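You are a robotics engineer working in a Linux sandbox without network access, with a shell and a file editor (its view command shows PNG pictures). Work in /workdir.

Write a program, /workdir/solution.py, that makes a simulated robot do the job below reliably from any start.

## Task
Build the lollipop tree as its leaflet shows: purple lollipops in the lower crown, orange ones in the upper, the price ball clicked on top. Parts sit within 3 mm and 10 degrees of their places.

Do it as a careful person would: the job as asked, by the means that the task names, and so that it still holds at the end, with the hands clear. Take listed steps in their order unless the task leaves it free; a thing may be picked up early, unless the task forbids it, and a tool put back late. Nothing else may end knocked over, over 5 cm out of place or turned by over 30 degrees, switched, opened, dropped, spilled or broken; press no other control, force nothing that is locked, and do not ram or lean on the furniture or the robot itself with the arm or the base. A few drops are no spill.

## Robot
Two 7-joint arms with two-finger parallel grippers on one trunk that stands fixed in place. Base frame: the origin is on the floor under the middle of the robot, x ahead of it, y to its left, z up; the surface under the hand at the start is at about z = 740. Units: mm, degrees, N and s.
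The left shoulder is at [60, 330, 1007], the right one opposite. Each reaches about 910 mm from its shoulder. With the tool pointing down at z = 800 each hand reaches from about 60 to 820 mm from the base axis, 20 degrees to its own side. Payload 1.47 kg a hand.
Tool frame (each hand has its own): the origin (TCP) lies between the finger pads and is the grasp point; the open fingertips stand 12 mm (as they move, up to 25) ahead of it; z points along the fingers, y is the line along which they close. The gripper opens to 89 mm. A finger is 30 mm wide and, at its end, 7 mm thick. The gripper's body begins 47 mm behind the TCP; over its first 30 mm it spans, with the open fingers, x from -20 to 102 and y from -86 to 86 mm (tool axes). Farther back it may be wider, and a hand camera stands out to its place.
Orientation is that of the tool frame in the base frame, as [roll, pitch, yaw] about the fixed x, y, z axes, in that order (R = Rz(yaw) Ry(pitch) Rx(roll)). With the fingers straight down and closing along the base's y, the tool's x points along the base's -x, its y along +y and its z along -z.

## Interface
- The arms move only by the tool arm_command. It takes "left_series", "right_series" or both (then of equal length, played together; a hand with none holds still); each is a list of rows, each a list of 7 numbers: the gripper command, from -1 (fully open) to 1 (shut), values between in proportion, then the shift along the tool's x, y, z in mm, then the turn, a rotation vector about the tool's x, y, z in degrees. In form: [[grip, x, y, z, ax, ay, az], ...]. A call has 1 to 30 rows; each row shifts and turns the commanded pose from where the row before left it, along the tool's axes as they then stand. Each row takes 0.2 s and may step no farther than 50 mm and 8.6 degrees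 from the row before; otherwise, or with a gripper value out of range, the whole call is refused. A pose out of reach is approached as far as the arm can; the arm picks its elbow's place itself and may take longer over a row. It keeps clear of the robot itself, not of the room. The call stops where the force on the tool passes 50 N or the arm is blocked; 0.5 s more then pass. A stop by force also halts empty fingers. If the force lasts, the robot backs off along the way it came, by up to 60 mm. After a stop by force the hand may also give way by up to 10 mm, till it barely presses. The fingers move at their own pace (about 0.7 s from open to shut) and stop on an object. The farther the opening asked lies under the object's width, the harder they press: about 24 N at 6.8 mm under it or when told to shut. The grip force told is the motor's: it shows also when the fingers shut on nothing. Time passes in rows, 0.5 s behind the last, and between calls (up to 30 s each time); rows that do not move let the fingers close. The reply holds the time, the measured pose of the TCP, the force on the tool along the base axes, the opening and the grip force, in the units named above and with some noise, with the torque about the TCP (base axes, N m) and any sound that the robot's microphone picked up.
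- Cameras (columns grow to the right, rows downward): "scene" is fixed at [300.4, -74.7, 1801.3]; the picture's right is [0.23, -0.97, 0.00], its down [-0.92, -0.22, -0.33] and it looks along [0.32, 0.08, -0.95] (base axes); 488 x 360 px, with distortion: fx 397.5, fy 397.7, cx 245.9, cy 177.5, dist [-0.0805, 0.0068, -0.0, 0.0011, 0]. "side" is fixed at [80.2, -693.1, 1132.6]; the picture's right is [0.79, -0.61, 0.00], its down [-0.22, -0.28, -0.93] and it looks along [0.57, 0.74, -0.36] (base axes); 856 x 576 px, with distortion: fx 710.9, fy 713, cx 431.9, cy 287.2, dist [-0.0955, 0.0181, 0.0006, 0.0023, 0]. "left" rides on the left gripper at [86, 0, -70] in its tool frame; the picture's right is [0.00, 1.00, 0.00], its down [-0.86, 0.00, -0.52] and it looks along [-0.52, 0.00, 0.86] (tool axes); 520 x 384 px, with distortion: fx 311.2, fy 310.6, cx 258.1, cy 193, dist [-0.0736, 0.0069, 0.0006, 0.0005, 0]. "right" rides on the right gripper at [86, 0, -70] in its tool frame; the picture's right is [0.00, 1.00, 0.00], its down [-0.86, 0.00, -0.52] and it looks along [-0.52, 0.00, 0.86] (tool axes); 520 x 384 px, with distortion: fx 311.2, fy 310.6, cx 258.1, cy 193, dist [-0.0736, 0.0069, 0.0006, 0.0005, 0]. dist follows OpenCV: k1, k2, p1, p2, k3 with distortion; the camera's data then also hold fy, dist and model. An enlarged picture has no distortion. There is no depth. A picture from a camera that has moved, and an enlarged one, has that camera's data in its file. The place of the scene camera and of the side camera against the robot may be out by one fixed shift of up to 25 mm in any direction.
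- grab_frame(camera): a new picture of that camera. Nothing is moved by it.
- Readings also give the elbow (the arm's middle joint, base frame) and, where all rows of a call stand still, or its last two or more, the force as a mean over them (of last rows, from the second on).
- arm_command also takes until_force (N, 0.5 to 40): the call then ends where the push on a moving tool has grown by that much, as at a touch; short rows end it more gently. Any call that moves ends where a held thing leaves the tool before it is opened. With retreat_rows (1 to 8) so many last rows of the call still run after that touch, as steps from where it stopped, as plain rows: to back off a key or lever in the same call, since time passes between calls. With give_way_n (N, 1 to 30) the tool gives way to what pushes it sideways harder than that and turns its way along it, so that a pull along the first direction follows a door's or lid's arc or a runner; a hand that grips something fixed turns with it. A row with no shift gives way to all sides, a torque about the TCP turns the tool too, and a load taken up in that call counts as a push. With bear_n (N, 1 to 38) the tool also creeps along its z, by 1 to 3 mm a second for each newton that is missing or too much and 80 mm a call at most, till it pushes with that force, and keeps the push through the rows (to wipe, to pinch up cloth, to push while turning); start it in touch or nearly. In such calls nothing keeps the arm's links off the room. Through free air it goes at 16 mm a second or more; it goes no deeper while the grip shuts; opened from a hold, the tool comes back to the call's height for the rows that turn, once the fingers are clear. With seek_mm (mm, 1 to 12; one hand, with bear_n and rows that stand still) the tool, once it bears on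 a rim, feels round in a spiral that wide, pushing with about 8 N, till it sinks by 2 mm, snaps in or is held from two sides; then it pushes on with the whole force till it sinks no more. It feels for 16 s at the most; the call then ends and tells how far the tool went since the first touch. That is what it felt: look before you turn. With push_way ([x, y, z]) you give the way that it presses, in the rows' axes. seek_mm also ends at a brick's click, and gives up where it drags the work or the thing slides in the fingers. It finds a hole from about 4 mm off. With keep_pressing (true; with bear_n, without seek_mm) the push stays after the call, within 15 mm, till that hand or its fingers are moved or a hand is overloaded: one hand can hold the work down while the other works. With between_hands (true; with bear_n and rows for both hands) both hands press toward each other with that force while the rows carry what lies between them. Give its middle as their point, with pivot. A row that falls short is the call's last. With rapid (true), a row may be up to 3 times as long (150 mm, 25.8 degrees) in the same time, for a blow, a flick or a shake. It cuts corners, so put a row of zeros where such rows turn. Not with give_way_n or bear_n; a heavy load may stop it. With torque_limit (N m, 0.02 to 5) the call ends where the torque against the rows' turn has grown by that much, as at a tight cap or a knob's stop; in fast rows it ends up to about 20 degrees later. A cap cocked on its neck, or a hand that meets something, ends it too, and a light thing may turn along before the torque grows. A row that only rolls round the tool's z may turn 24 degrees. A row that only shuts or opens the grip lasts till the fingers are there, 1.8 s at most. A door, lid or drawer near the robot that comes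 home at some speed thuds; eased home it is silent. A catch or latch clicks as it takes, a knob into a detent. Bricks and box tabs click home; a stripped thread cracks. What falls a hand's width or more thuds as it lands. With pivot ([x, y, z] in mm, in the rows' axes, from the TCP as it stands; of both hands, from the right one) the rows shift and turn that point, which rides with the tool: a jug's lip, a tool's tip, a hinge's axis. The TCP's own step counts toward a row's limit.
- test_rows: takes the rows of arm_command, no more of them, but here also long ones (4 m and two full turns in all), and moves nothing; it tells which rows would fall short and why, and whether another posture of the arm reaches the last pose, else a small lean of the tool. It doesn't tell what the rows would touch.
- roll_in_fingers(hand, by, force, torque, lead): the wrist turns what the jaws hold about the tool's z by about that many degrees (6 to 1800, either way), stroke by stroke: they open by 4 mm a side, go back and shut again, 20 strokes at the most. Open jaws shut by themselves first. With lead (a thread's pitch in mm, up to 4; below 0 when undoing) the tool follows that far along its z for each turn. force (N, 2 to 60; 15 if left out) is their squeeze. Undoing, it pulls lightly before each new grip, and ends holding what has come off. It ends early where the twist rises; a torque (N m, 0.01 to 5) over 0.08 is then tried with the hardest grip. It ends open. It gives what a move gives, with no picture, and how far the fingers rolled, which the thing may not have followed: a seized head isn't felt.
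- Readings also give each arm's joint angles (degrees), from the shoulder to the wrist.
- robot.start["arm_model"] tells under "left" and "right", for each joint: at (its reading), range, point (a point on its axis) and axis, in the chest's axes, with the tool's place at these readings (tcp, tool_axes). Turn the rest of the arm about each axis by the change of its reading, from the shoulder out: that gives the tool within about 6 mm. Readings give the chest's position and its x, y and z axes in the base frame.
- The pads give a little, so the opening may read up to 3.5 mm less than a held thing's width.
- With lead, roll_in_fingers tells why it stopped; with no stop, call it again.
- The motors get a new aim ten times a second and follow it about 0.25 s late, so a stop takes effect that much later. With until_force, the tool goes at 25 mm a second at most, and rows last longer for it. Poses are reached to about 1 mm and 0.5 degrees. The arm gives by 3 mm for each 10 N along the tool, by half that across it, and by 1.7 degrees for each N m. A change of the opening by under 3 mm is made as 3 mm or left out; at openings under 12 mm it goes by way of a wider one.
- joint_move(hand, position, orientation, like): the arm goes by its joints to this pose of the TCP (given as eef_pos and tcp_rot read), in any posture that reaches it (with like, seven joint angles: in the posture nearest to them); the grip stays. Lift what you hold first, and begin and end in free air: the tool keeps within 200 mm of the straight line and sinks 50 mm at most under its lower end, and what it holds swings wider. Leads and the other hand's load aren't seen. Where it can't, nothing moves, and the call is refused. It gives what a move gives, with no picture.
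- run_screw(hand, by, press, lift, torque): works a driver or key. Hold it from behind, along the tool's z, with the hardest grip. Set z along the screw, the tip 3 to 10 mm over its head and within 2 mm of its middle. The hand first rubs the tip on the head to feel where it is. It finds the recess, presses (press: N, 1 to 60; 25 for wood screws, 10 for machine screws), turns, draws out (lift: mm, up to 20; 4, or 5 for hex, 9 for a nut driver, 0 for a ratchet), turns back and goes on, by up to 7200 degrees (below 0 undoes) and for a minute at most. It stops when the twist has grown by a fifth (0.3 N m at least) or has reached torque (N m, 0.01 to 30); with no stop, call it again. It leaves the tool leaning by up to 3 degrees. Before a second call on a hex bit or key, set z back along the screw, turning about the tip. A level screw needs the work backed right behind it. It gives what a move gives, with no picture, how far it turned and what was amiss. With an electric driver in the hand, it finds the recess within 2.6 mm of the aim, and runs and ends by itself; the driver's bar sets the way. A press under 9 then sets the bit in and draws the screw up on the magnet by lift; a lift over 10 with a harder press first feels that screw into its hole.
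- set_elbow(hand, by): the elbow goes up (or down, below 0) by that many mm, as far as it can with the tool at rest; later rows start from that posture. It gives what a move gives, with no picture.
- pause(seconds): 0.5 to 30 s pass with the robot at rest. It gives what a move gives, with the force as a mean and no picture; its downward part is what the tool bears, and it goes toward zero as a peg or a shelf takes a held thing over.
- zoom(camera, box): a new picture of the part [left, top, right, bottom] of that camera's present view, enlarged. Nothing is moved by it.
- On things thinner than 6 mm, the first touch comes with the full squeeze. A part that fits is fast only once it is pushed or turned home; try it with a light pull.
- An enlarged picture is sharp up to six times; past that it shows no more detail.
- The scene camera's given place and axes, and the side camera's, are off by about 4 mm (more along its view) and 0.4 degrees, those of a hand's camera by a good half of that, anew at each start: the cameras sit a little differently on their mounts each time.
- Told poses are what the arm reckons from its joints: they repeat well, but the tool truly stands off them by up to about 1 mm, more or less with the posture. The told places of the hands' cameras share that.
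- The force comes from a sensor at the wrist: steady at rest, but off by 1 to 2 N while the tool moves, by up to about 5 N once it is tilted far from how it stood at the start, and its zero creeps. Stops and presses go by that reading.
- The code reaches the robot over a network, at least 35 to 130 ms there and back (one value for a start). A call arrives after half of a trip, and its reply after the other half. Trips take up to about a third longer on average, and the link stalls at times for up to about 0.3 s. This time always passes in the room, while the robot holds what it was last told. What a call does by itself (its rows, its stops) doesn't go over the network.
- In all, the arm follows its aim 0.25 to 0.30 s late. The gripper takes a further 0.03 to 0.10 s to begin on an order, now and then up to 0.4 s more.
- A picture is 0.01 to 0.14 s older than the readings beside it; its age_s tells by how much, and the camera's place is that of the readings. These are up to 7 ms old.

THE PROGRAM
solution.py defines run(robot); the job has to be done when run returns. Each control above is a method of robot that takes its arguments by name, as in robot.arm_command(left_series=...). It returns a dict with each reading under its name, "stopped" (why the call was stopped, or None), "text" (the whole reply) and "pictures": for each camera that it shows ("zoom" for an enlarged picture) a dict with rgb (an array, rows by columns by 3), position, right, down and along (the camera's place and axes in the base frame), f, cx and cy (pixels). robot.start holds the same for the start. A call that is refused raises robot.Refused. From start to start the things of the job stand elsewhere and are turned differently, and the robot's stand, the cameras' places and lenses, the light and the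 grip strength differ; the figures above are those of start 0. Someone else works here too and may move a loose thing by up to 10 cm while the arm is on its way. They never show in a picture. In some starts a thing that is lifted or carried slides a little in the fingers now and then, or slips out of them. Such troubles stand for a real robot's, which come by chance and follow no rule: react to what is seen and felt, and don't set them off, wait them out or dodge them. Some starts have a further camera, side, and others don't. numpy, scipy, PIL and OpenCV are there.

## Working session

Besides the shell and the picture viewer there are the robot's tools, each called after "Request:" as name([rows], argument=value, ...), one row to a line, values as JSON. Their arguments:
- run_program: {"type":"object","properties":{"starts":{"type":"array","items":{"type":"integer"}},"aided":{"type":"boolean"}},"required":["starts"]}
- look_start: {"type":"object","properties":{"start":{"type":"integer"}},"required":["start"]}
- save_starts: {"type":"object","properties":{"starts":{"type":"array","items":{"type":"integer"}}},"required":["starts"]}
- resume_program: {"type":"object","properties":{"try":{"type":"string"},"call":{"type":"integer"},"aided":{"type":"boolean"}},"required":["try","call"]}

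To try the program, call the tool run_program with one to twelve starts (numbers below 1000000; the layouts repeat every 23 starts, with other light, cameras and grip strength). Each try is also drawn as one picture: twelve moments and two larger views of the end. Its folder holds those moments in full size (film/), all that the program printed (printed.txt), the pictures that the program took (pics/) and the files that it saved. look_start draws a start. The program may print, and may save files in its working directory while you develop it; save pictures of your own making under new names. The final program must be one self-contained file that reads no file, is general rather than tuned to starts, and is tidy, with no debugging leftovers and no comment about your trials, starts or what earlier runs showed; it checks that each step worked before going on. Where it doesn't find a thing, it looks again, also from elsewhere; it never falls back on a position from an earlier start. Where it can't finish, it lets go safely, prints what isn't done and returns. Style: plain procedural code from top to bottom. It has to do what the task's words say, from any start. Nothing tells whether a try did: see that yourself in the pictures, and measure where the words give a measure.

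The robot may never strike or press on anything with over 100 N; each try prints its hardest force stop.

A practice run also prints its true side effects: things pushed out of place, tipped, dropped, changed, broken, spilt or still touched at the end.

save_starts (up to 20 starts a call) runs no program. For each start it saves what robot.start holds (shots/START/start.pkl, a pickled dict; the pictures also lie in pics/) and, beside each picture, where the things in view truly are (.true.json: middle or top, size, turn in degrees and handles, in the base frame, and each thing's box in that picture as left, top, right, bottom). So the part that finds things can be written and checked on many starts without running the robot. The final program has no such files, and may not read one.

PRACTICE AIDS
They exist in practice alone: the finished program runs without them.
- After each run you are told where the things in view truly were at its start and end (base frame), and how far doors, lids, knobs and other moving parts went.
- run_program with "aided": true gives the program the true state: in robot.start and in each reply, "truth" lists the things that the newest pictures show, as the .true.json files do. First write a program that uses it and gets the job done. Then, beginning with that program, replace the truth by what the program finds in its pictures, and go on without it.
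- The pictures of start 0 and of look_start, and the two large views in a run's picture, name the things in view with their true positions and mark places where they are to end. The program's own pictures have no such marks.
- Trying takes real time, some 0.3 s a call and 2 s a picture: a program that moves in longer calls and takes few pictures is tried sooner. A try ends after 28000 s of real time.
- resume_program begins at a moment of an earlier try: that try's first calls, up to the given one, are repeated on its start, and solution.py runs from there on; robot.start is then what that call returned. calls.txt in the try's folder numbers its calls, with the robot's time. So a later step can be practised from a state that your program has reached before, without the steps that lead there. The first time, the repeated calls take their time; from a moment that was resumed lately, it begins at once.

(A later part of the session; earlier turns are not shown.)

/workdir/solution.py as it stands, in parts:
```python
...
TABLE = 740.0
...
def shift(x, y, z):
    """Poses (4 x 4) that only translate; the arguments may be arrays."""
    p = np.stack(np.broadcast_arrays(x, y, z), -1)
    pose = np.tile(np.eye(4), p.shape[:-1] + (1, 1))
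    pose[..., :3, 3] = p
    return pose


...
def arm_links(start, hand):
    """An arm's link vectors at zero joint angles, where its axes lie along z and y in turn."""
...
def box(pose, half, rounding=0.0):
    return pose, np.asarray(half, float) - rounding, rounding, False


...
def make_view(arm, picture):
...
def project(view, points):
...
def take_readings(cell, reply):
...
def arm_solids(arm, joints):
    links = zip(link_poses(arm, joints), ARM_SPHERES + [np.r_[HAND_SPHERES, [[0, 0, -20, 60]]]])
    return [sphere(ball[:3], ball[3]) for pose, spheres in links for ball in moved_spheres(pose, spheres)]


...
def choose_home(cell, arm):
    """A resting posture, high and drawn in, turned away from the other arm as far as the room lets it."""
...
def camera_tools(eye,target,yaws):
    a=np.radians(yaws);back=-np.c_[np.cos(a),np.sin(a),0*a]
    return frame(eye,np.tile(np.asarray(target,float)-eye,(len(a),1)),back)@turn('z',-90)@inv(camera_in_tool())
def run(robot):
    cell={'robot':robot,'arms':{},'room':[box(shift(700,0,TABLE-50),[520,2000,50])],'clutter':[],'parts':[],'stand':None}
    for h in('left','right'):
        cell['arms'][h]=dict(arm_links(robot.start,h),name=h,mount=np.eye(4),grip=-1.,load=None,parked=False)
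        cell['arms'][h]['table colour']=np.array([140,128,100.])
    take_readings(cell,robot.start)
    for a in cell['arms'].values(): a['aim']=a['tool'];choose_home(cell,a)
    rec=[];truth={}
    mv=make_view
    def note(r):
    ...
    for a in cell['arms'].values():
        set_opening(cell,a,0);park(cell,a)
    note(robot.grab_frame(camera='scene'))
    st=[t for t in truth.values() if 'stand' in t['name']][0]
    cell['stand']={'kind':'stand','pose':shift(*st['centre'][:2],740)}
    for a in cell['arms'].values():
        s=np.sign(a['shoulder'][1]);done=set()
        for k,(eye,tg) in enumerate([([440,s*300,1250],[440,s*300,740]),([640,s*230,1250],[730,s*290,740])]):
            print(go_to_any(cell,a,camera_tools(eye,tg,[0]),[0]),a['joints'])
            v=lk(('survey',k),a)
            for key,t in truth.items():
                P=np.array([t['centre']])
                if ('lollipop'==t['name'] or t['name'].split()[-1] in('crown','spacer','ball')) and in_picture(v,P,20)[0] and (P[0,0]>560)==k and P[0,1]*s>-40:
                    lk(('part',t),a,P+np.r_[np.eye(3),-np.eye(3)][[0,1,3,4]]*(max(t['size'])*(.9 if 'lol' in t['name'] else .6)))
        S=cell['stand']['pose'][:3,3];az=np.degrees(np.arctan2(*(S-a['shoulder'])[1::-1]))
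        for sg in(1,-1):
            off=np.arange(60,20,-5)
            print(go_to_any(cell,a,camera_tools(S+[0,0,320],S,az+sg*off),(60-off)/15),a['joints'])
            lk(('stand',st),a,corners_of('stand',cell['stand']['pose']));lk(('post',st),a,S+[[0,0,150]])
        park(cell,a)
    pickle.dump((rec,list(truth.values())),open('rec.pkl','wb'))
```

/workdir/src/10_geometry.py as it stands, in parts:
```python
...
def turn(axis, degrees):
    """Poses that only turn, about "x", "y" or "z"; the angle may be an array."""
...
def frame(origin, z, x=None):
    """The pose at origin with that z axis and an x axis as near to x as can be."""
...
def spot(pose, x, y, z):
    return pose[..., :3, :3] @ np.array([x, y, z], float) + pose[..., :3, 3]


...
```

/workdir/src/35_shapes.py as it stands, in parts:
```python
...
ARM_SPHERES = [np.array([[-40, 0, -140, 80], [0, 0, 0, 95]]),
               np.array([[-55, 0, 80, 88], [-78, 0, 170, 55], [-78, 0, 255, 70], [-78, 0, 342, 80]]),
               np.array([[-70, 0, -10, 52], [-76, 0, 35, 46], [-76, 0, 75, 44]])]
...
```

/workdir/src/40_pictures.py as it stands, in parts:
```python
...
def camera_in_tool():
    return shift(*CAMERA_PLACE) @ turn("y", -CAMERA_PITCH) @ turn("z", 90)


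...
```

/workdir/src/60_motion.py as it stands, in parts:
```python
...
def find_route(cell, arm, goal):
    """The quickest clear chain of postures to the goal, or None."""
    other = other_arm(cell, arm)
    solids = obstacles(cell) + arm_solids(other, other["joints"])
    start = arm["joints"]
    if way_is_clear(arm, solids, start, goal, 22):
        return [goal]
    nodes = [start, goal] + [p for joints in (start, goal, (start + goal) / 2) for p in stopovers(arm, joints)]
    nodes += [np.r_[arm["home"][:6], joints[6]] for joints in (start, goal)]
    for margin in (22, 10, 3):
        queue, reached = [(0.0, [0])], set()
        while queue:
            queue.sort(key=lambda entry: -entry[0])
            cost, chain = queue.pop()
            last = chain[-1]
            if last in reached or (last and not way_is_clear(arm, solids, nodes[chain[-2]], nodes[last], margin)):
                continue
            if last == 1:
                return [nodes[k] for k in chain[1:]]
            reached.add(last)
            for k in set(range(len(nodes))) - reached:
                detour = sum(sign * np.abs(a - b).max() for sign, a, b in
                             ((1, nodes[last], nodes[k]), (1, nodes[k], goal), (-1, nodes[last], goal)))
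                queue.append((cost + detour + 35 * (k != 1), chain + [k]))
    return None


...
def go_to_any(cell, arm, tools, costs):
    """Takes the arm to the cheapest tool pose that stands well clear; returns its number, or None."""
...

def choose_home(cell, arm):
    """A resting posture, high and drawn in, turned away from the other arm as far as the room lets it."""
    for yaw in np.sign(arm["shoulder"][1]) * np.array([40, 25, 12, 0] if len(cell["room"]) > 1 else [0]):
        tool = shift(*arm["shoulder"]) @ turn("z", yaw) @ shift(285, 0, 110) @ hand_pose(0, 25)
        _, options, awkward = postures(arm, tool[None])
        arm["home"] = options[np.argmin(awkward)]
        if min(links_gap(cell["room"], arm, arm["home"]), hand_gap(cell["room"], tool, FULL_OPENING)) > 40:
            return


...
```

Request:
run_program(starts=[0,1,2], aided=true)

```text
start 0: the program ran to its end; ended at 39 s after 43 calls; force stops 0; side effects: none; picture: runs/006_start0/film.png
truly, at the start (base frame, mm): black tree stand middle [599.0, 36.0, 817.0], turned -172.0 degrees; wide crown middle [650.0, 480.0, 761.0], turned -82.0 degrees; lollipop middle [692.0, 186.0, 748.0], turned 14.0 degrees; lollipop middle [759.0, 397.0, 748.0], turned -3.0 degrees; lollipop middle [357.0, 375.0, 748.0], turned -176.0 degrees; lollipop middle [451.0, -316.0, 748.0], turned -41.0 degrees; lollipop middle [626.0, -347.0, 748.0], turned 26.0 degrees; narrow crown middle [412.0, 51.0, 761.0], turned -91.0 degrees; lollipop middle [470.0, 247.0, 748.0], turned -12.0 degrees; lollipop middle [544.0, 143.0, 748.0], turned 58.0 degrees; lollipop middle [701.0, -107.0, 748.0], turned -42.0 degrees; lollipop middle [411.0, -107.0, 748.0], turned -4.0 degrees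; lollipop middle [585.0, -113.0, 748.0], turned 161.0 degrees; white spacer middle [647.0, 278.0, 755.0], turned 32.0 degrees; red price ball middle [779.0, -138.0, 757.0], turned 167.0 degrees; wooden lollipop rack middle [540.0, -185.0, 756.0], turned -90.0 degrees
truly, at the end (base frame, mm): black tree stand middle [599.0, 36.0, 817.0], turned -172.0 degrees; wide crown middle [650.0, 480.0, 761.0], turned -82.0 degrees; lollipop middle [692.0, 186.0, 748.0], turned 14.0 degrees; lollipop middle [759.0, 397.0, 748.0], turned -3.0 degrees; lollipop middle [357.0, 375.0, 748.0], turned -176.0 degrees; lollipop middle [451.0, -316.0, 748.0], turned -41.0 degrees; lollipop middle [626.0, -347.0, 748.0], turned 26.0 degrees; narrow crown middle [412.0, 51.0, 761.0], turned -91.0 degrees; lollipop middle [470.0, 247.0, 748.0], turned -12.0 degrees; lollipop middle [544.0, 143.0, 748.0], turned 58.0 degrees; lollipop middle [701.0, -107.0, 748.0], turned -42.0 degrees; lollipop middle [411.0, -107.0, 748.0], turned -4.0 degrees; lollipop middle [585.0, -113.0, 748.0], turned 161.0 degrees; white spacer middle [647.0, 278.0, 755.0], turned 32.0 degrees; red price ball middle [779.0, -138.0, 757.0], turned 167.0 degrees; wooden lollipop rack middle [540.0, 305.0, 756.0], turned -90.0 degrees
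0 [  7.5 -49.5  -0.2 138.9  -4.6  59.9   8.6]
0 [-12.7 -10.1  23.  115.5 -14.8  35.4  18. ]
0 [ 59.   19.1 -20.8 101.8 -28.7  53.1  87.5]
0 [ -1.5  19.2  20.4 101.8  28.9  53.3 -87.3]
0 [  7.8 -49.5  -0.2 138.8  -4.8  60.1   8.6]
0 [-11.7 -10.2  22.  115.8 -15.6  35.   18.8]
0 [ 15.   25.8   9.2  90.9  30.6  57.1 -86.9]
0 [ 53.7  25.5  -9.8  91.6 -30.4  56.4  86.6]

start 1: the program crashed; ended at 4 s after 2 calls; force stops 0; side effects: none; picture: runs/006_start1/film.png
truly, at the start (base frame, mm): black tree stand middle [575.0, -40.0, 817.0], turned -90.0 degrees; wide crown middle [687.0, 142.0, 761.0], turned 98.0 degrees; lollipop middle [387.0, 100.0, 748.0], turned 143.0 degrees; lollipop middle [718.0, 294.0, 748.0], turned 103.0 degrees; lollipop middle [406.0, 329.0, 748.0], turned -45.0 degrees; lollipop middle [417.0, -27.0, 748.0], turned 50.0 degrees; lollipop middle [731.0, -128.0, 748.0], turned 1.0 degrees; narrow crown middle [362.0, -129.0, 761.0], turned 79.0 degrees; lollipop middle [421.0, 135.0, 748.0], turned -162.0 degrees; lollipop middle [484.0, 321.0, 748.0], turned 152.0 degrees; lollipop middle [640.0, -178.0, 748.0], turned 34.0 degrees; lollipop middle [472.0, -465.0, 748.0], turned 87.0 degrees; lollipop middle [651.0, -277.0, 748.0], turned -61.0 degrees; white spacer middle [550.0, 422.0, 755.0], turned 68.0 degrees; red price ball middle [444.0, -109.0, 764.0], turned -175.0 degrees; wooden lollipop rack middle [540.0, 205.0, 756.0], turned -90.0 degrees
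truly, at the end (base frame, mm): black tree stand middle [575.0, -40.0, 817.0], turned -90.0 degrees; wide crown middle [687.0, 142.0, 761.0], turned 98.0 degrees; lollipop middle [387.0, 100.0, 748.0], turned 143.0 degrees; lollipop middle [718.0, 294.0, 748.0], turned 103.0 degrees; lollipop middle [406.0, 329.0, 748.0], turned -45.0 degrees; lollipop middle [417.0, -27.0, 748.0], turned 50.0 degrees; lollipop middle [731.0, -128.0, 748.0], turned 1.0 degrees; narrow crown middle [362.0, -129.0, 761.0], turned 79.0 degrees; lollipop middle [421.0, 135.0, 748.0], turned -162.0 degrees; lollipop middle [484.0, 321.0, 748.0], turned 152.0 degrees; lollipop middle [640.0, -178.0, 748.0], turned 34.0 degrees; lollipop middle [472.0, -465.0, 748.0], turned 87.0 degrees; lollipop middle [651.0, -277.0, 748.0], turned -61.0 degrees; white spacer middle [550.0, 422.0, 755.0], turned 68.0 degrees; red price ball middle [444.0, -109.0, 764.0], turned -175.0 degrees; wooden lollipop rack middle [540.0, 205.0, 756.0], turned -90.0 degrees
Traceback (most recent call last):
  File "solution.py", line 782, in run
    set_opening(cell,a,0);park(cell,a)
                          ~~~~^^^^^^^^
  File "solution.py", line 757, in park
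    travel(cell, arm, arm["home"])
    ~~~~~~^^^^^^^^^^^^^^^^^^^^^^^^
  File "solution.py", line 656, in travel
    raise RuntimeError(reply["stopped"])
RuntimeError: stopped (left hand): the arm was blocked (forearm on something outside); the commanded pose is now the measured one

start 2: the program ran to its end; ended at 38 s after 43 calls; force stops 0; side effects: none; picture: runs/006_start2/film.png
truly, at the start (base frame, mm): black tree stand middle [575.0, 60.0, 817.0], turned -90.0 degrees; wide crown middle [673.0, 224.0, 761.0], turned 90.0 degrees; lollipop middle [596.0, 228.0, 748.0], turned 0.0 degrees; lollipop middle [388.0, 431.0, 748.0], turned -7.0 degrees; lollipop middle [371.0, 236.0, 748.0], turned -7.0 degrees; lollipop middle [651.0, 115.0, 748.0], turned 11.0 degrees; lollipop middle [426.0, -77.0, 748.0], turned -176.0 degrees; narrow crown middle [407.0, 52.0, 761.0], turned 61.0 degrees; lollipop middle [711.0, 72.0, 748.0], turned 21.0 degrees; lollipop middle [475.0, 521.0, 748.0], turned 129.0 degrees; lollipop middle [708.0, -194.0, 748.0], turned -103.0 degrees; lollipop middle [450.0, -209.0, 748.0], turned -178.0 degrees; lollipop middle [730.0, -52.0, 748.0], turned 115.0 degrees; white spacer middle [433.0, 336.0, 755.0], turned -8.0 degrees; red price ball middle [380.0, -176.0, 764.0], turned -129.0 degrees; wooden lollipop rack middle [540.0, -185.0, 756.0], turned -90.0 degrees
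truly, at the end (base frame, mm): black tree stand middle [534.0, 102.0, 817.0], turned -90.0 degrees; wide crown middle [673.0, 224.0, 761.0], turned 90.0 degrees; lollipop middle [596.0, 228.0, 748.0], turned 0.0 degrees; lollipop middle [388.0, 431.0, 748.0], turned -7.0 degrees; lollipop middle [371.0, 236.0, 748.0], turned -7.0 degrees; lollipop middle [651.0, 115.0, 748.0], turned 11.0 degrees; lollipop middle [426.0, -77.0, 748.0], turned -176.0 degrees; narrow crown middle [407.0, 52.0, 761.0], turned 61.0 degrees; lollipop middle [711.0, 72.0, 748.0], turned 21.0 degrees; lollipop middle [475.0, 521.0, 748.0], turned 129.0 degrees; lollipop middle [708.0, -194.0, 748.0], turned -103.0 degrees; lollipop middle [450.0, -209.0, 748.0], turned -178.0 degrees; lollipop middle [730.0, -52.0, 748.0], turned 115.0 degrees; white spacer middle [433.0, 336.0, 755.0], turned -8.0 degrees; red price ball middle [380.0, -176.0, 764.0], turned -129.0 degrees; wooden lollipop rack middle [540.0, 305.0, 756.0], turned -90.0 degrees
0 [  7.8 -49.3  -0.4 138.7  -4.7  60.2   8.7]
0 [-12.  -10.1  22.3 115.5 -15.   35.3  18.3]
0 [ 61.   13.3 -22.2 109.4 -31.7  52.5  90.5]
0 [ -7.6  13.4  24.3 109.5  30.7  52.1 -89.8]
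0 [  7.8 -49.4  -0.3 138.8  -4.8  60.    8.9]
0 [-12.4 -10.4  22.7 116.  -15.   34.9  18.1]
0 [ 16.   24.5  11.3  93.2  30.1  55.8 -86.8]
0 [ 57.3  24.6 -10.2  92.9 -30.7  56.3  87.3]
```

```bash
cd /workdir && cat runs/006_start1/calls.txt | cut -c1-600; ls runs/006_start1 runs/006_start1/film; python3 -c "
import pickle,numpy as np
for s in list(range(12))+list(range(23,35)):
    d=pickle.load(open(f'shots/{s}/start.pkl','rb'))
    print(s,np.round(d['left_joint angles']),d['left_elbow'],np.round(d['left_eef_pos']),np.round(d['right_joint angles']),d['right_elbow'],np.round(d['right_eef_pos']),list(d['pictures']))
"
```

```text
1 1.4 s arm_command
2 3.5 s joint_move
runs/006_start1:
calls.txt
film
film.png
pics
printed.txt
solution.py

runs/006_start1/film:
00_0s.png
01_0s.png
02_0s.png
03_0s.png
04_0s.png
05_0s.png
06_4s.png
07_4s.png
08_4s.png
09_4s.png
10_4s.png
11_4s.png
0 [  71.  -30.  -42.  125.  -20.   79. -143.] [55.0, 449.0, 1280.0] [ 411.  212. 1038.] [  43.   -9.  -14.  112.   -2.   76. -150.] [73.1, -335.0, 1304.0] [ 445. -125. 1051.] ['scene', 'right', 'left', 'side']
1 [ 119.  -29.  -90.  108.  -30.   74. -142.] [175.1, 429.1, 1262.8] [534. 199. 986.] [  84.  -18.  -52.  122.  -15.   69. -142.] [95.0, -392.1, 1295.9] [ 439. -146.  998.] ['scene', 'right', 'left', 'side']
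2 [  91.  -46.  -64.  110.  -40.   94. -146.] [110.9, 523.0, 1228.0] [ 484.  336. 1063.] [  28.    2.    7.  108.   -0.   70. -145.] [112.1, -295.0, 1297.9] [ 460.  -51. 1008.] ['scene', 'right', 'left', 'side']
3 [-50. -15.   0. 116.   0.  79. 130.] [43.1, 308.9, 1302.9] [ 318.  637. 1069.] [  26.   -3.    4.  115.    0.   68. -149.] [90.1, -311.0, 1302.9] [ 453.  -95. 1000.] ['scene', 'right', 'left', 'side']
4 [  72.  -26.  -40.  115.  -17.   85. -144.] [64.0, 428.0, 1287.9] [ 419.  196. 1086.] [ 111.  -34.  -83.  108.  -34.   79. -143.] [165.0, -458.1, 1254.1] [ 531. -238. 1003.] ['scene', 'right', 'left', 'side']
5 [  41.   -8.  -12.  114.   -2.   74. -150.] [75.1, 330.9, 1303.8] [ 447.  122. 1037.] [  75.  -42.  -41.  121.  -26.   93. -139.] [49.7, -501.0, 1249.9] [ 385. -256. 1093.] ['scene', 'right', 'left', 'side']
6 [  70.  -34.  -39.  120.  -21.   89. -143.] [45.1, 465.1, 1271.8] [ 397.  236. 1090.] [  25.   -5.   -1.  118.    0.   67. -155.] [86.0, -317.9, 1303.2] [ 469. -142.  995.] ['scene', 'right', 'left', 'side']
7 [  39.  -17.  -15.  121.   -4.   75. -154.] [41.0, 362.8, 1302.0] [ 426.  179. 1043.] [  63.  -32.  -25.  122.  -13.   87. -138.] [28.0, -440.9, 1282.2] [ 352. -171. 1094.] ['scene', 'right', 'left', 'side']
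8 [  46.  -33.  -24.  124.  -13.   87. -154.] [-6.9, 430.1, 1278.9] [ 381.  263. 1087.] [  24.    1.    5.  104.   -0.   76. -151.] [109.0, -303.0, 1299.0] [ 482.  -96. 1044.] ['scene', 'right', 'left', 'side']
9 [  31.  -35.  -16.  126.   -9.   88. -162.] [-41.8, 409.0, 1274.9] [ 361.  289. 1093.] [  36.   -7.   -7.  116.   -1.   71. -150.] [77.1, -326.2, 1304.0] [ 448. -117. 1021.] ['scene', 'right', 'left', 'side']
10 [  40.  -13.  -13.  114.   -3.   79. -152.] [56.1, 348.9, 1304.0] [ 436.  154. 1067.] [-24. -16. -25. 124.  -7.  71. 135.] [17.0, -335.0, 1300.9] [ 310. -643. 1018.] ['scene', 'right', 'left', 'side']
11 [  52.  -19.  -14.  117.   -4.   81. -141.] [42.0, 373.0, 1301.0] [ 377.  108. 1075.] [  80.  -32.  -48.  126.  -24.   78. -138.] [76.1, -460.8, 1274.2] [ 416. -203. 1022.] ['scene', 'right', 'left', 'side']
23 [  72.  -28.  -40.  117.  -18.   86. -144.] [59.0, 439.1, 1283.9] [ 414.  207. 1084.] [  58.  -25.  -21.  121.   -9.   83. -140.] [34.0, -408.1, 1293.0] [ 366. -140. 1079.] ['scene', 'right', 'left', 'side']
24 [  72.  -24.  -48.  120.  -18.   77. -149.] [70.9, 423.1, 1290.0] [ 448.  223. 1037.] [  83.  -17.  -50.  114.  -13.   78. -142.] [94.1, -387.0, 1297.0] [ 442. -138. 1050.] ['scene', 'right', 'left', 'side']
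25 [  77.  -37.  -62.  121.  -32.   80. -153.] [69.2, 490.9, 1257.1] [ 467.  338. 1016.] [  14.   17.   25.   88.   -8.   76. -140.] [183.9, -277.0, 1272.1] [ 519.  -12. 1019.] ['scene', 'right', 'left', 'side']
26 [  37.  -21.  -15.  117.   -5.   84. -156.] [21.0, 376.1, 1299.0] [ 412.  210. 1092.] [  59.  -25.  -21.  119.   -9.   84. -139.] [36.9, -406.0, 1294.0] [ 366. -139. 1089.] ['scene', 'right', 'left', 'side']
27 [  50.  -14.  -23.  123.   -6.   70. -151.] [61.2, 360.0, 1302.9] [ 434.  159. 1009.] [  64.  -32.  -38.  128.  -19.   78. -145.] [38.0, -450.9, 1278.0] [ 403. -228. 1032.] ['scene', 'right', 'left', 'side']
28 [  40.  -12.  -13.  122.   -3.   70. -152.] [60.0, 344.8, 1304.1] [ 438.  151. 1013.] [  74.  -44.  -40.  122.  -27.   94. -140.] [42.2, -509.0, 1244.2] [ 378. -267. 1092.] ['scene', 'right', 'left', 'side']
29 [-47. -36.   0. 135.   0.  82. 133.] [-29.9, 233.2, 1273.9] [ 262.  543. 1055.] [  45.   -9.  -16.  112.   -2.   77. -150.] [73.9, -337.1, 1303.9] [ 445. -126. 1054.] ['scene', 'right', 'left', 'side']
30 [  37.  -23.  -16.  124.   -6.   79. -156.] [13.1, 383.0, 1295.9] [ 407.  220. 1056.] [  59.  -25.  -21.  119.   -9.   85. -140.] [35.0, -409.0, 1293.1] [ 365. -141. 1090.] ['scene', 'right', 'left', 'side']
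31 [  80.  -19.  -60.  122.  -18.   69. -152.] [91.8, 406.9, 1292.9] [476. 230. 991.] [  48.  -16.  -10.  112.   -3.   83. -141.] [47.0, -357.9, 1303.0] [ 381.  -94. 1094.] ['scene', 'right', 'left', 'side']
32 [  82.  -41.  -48.  125.  -29.   86. -135.] [76.1, 500.0, 1250.8] [ 402.  229. 1049.] [  45.  -16.   -7.  118.   -2.   78. -142.] [43.9, -356.1, 1303.1] [ 380.  -93. 1062.] ['scene', 'right', 'left', 'side']
33 [  16.    3.   14.  106.   -1.   71. -150.] [118.0, 300.0, 1297.0] [ 486.   87. 1014.] [  94.  -42.  -54.  114.  -33.   93. -134.] [116.1, -499.0, 1245.9] [ 433. -228. 1083.] ['scene', 'right', 'left', 'side']
34 [  61.  -22.  -22.  118.   -8.   83. -138.] [45.0, 397.1, 1296.9] [ 371.  124. 1084.] [ 113.  -38.  -88.  103.  -38.   81. -147.] [179.0, -472.0, 1239.8] [ 561. -282.  998.] ['scene', 'right', 'left', 'side']
```

View /workdir/runs/006_start1/film.png

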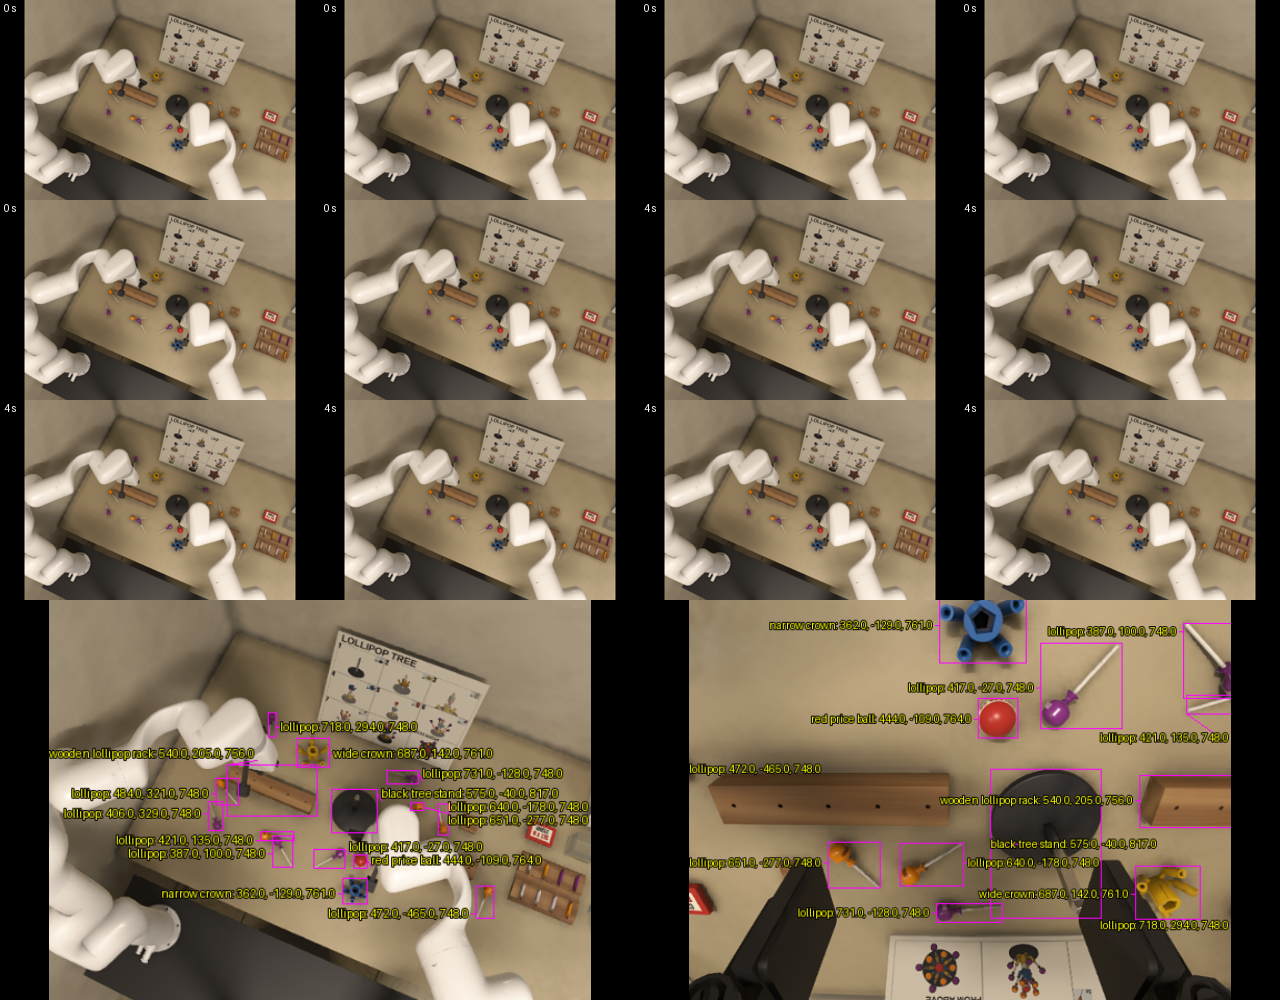

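```bash
cd /workdir && cat > build.sh <<'E'
#!/bin/bash
# usage: build.sh [extra files appended]
cd /workdir; cat src/*.py "$@" > solution.py; cat src/*.py > dev/S.py
E
chmod +x build.sh; tail -n 42 solution.py > dev/collect.py; head -3 dev/collect.py; ./build.sh dev/collect.py
cat > dev/t10.py <<'E'
import sys,pickle; sys.path.insert(0,'/workdir/dev')
from S import *
from PIL import Image
ims=[]
for s,c in [(1,'scene'),(3,'scene'),(1,'side'),(3,'side')]:
    d=pickle.load(open(f'/workdir/shots/{s}/start.pkl','rb'))
    cell={'arms':{h:dict(arm_links(d,h),name=h,mount=np.eye(4)) for h in('left','right')}}
    take_readings(cell,d)
    a=cell['arms']['left'];a['table colour']=np.ones(3)
    v=make_view(a,d['pictures'][c]);k=800/v['image'].shape[1]
    im=cv2.resize(d['pictures'][c]['rgb'],None,fx=k,fy=k)
    for a in cell['arms'].values():
        for so in arm_solids(a,a['joints']):
            p=so[0][:3,3];z=(p-v['camera'][:3,3])@v['camera'][:3,2]
            if z>150: cv2.circle(im,tuple((project(v,p)*k).astype(int).tolist()),int(so[2]*v['lens'][0,0]/z*k),(255,0,0),1)
    ims.append(cv2.resize(im,(800,560)))
    if s==1 and c=='scene':
        a=cell['arms']['left'];cell['room']=[box(shift(700,0,TABLE-50),[520,2000,50])];choose_home(cell,a);print(a['home'])
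        for t in np.linspace(0,1,11):
            j=a['joints']*(1-t)+a['home']*t
            print(round(t,1),[int(so[0][1,3]+so[2]) for so in arm_solids(a,j)][:9])
Image.fromarray(np.vstack([np.hstack(ims[:2]),np.hstack(ims[2:])])).save('/tmp/o.png')
E
python3 dev/t10.py
```

```text
def camera_tools(eye,target,yaws):
    a=np.radians(yaws);back=-np.c_[np.cos(a),np.sin(a),0*a]
    return frame(eye,np.tile(np.asarray(target,float)-eye,(len(a),1)),back)@turn('z',-90)@inv(camera_in_tool())
[ -0.         -58.77046061  -0.         144.16235912  -0.
  69.60810149  -0.        ]
0.0 [468, 523, 483, 402, 367, 325, 254, 244, 242]
0.1 [482, 551, 515, 438, 404, 364, 297, 283, 277]
0.2 [493, 574, 544, 470, 438, 400, 337, 319, 310]
0.3 [500, 590, 565, 495, 466, 431, 373, 353, 340]
0.4 [503, 598, 577, 512, 487, 456, 403, 380, 366]
0.5 [500, 596, 579, 519, 498, 472, 424, 401, 386]
0.6 [492, 582, 569, 514, 499, 478, 434, 412, 397]
0.7 [478, 557, 547, 496, 487, 473, 433, 413, 400]
0.8 [459, 522, 513, 468, 466, 458, 422, 406, 395]
0.9 [436, 477, 469, 429, 435, 436, 404, 392, 385]
1.0 [409, 424, 417, 384, 399, 409, 381, 375, 373]
```

View /tmp/o.png

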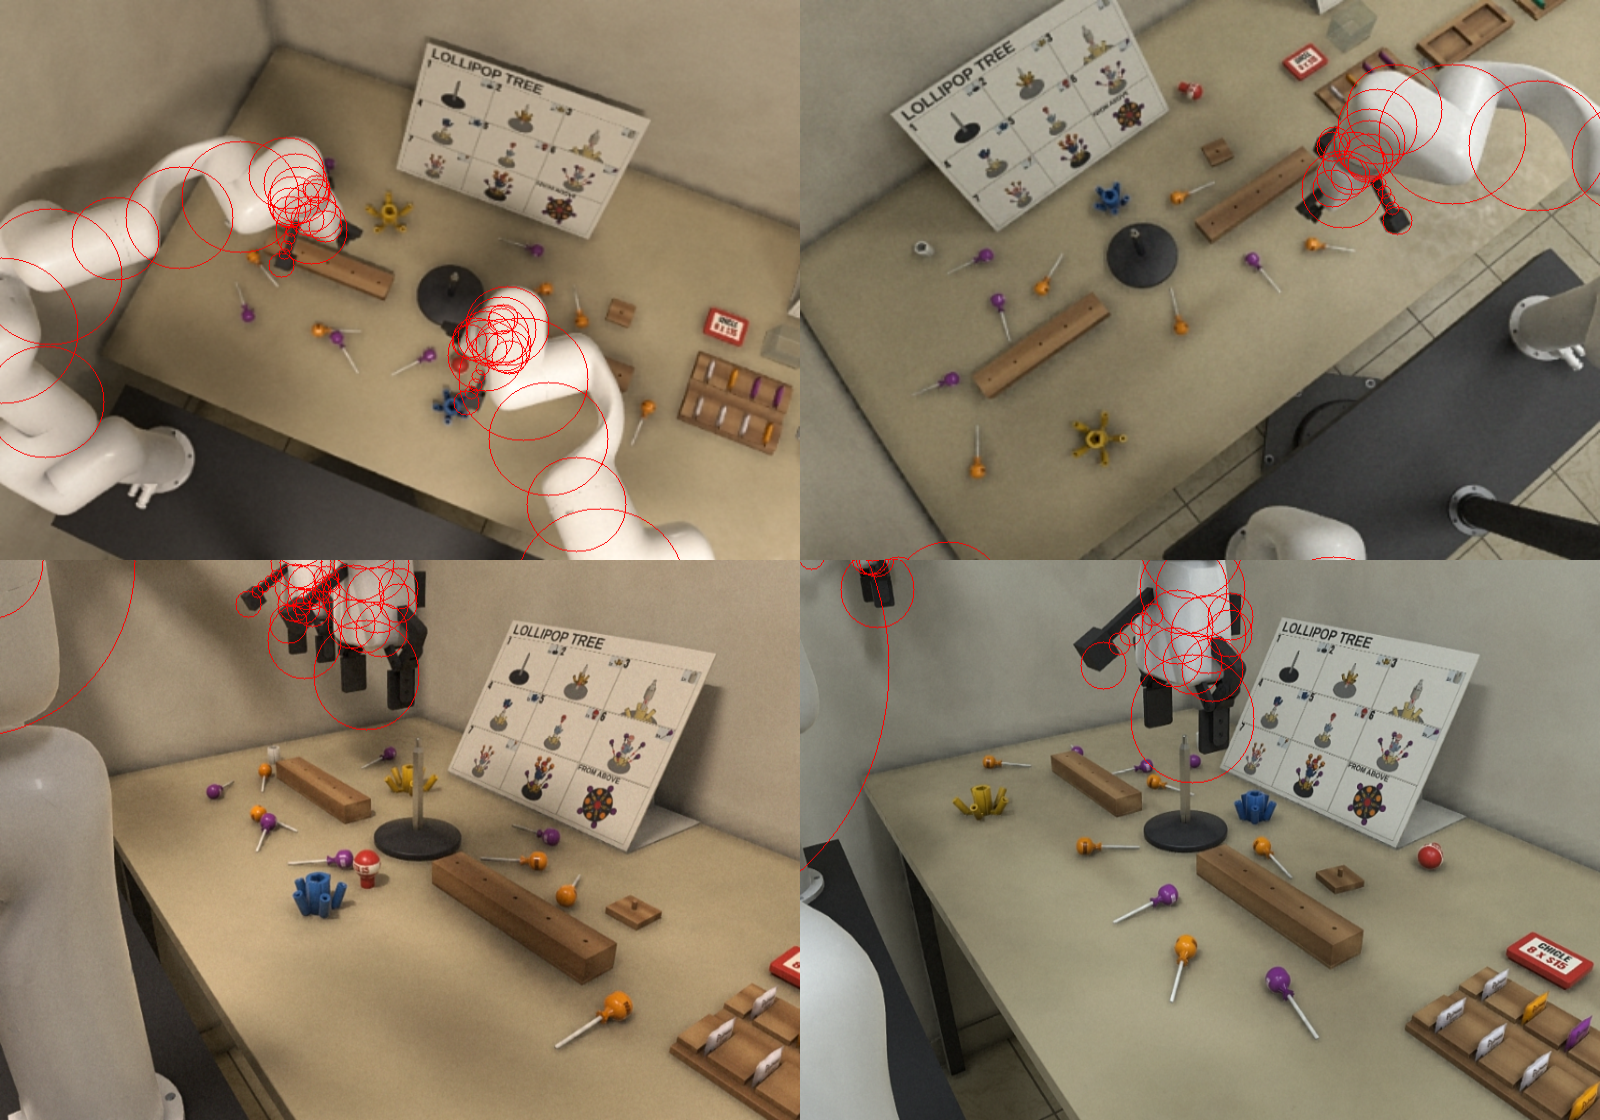

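```bash
cd /workdir && python3 - <<'E'
import re
p='src/60_motion.py';s=open(p).read()
s=s.replace('''    nodes += [np.r_[arm["home"][:6], joints[6]] for joints in (start, goal)]
''','''    for q in (start, goal):
        nodes += [np.r_[arm["home"][:6], q[6]], np.r_[q[0], -12, q[2], 112, 0, 78, q[6]],
                  np.r_[q[0] + q[2], -12, 0, 112, 0, 78, q[6]]]
''')
s=s.replace('''def choose_home(''','''def camera_tools(eye, target, yaws):
    """The tool poses that set the camera at the eye, facing the target, on the yaw's side of the hand."""
    return frame(eye, np.subtract(target, eye), spot(turn("z", yaws), -1, 0, 0)) @ inv(camera_in_tool() @ turn("z", 90))


def choose_home(''')
s=s.replace('''[40, 25, 12, 0] if len(cell["room"]) > 1 else [0]''','[40, 25, 12, 0]')
open(p,'w').write(s)
p='src/35_shapes.py';s=open(p).read()
s=s.replace("[-78, 0, 255, 70], [-78, 0, 342, 80]","[-78, 0, 255, 78], [-78, 0, 342, 84]")
open(p,'w').write(s)
p='dev/collect.py';s=open(p).read()
s='import pickle\n'+s[s.index('def run'):]
s=s.replace("'room':[box(shift(700,0,TABLE-50),[520,2000,50])]","'room':[box(shift(700,0,TABLE-50),[520,2000,50]),box(shift(0,1030,1000),[2000,500,1000]),box(shift(0,-1030,1000),[2000,500,1000])]")
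s=s.replace("    pickle.dump(","    print('stand end',[t['centre'] for t in robot.grab_frame(camera='scene')['truth'] if 'stand' in t['name']],st['centre'])\n    pickle.dump(")
s=s.replace("print(go_to_any(cell,a,camera_tools(eye,tg,[0]),[0]),a['joints'])","assert go_to_any(cell,a,camera_tools(eye,tg,[0]),[0])==0")
s=s.replace(",(60-off)/15),a['joints'])",",(60-off)/15),end=' ')")
open(p,'w').write(s)
E
./build.sh dev/collect.py && python3 -c "import solution"
```

```text
(no output)
```

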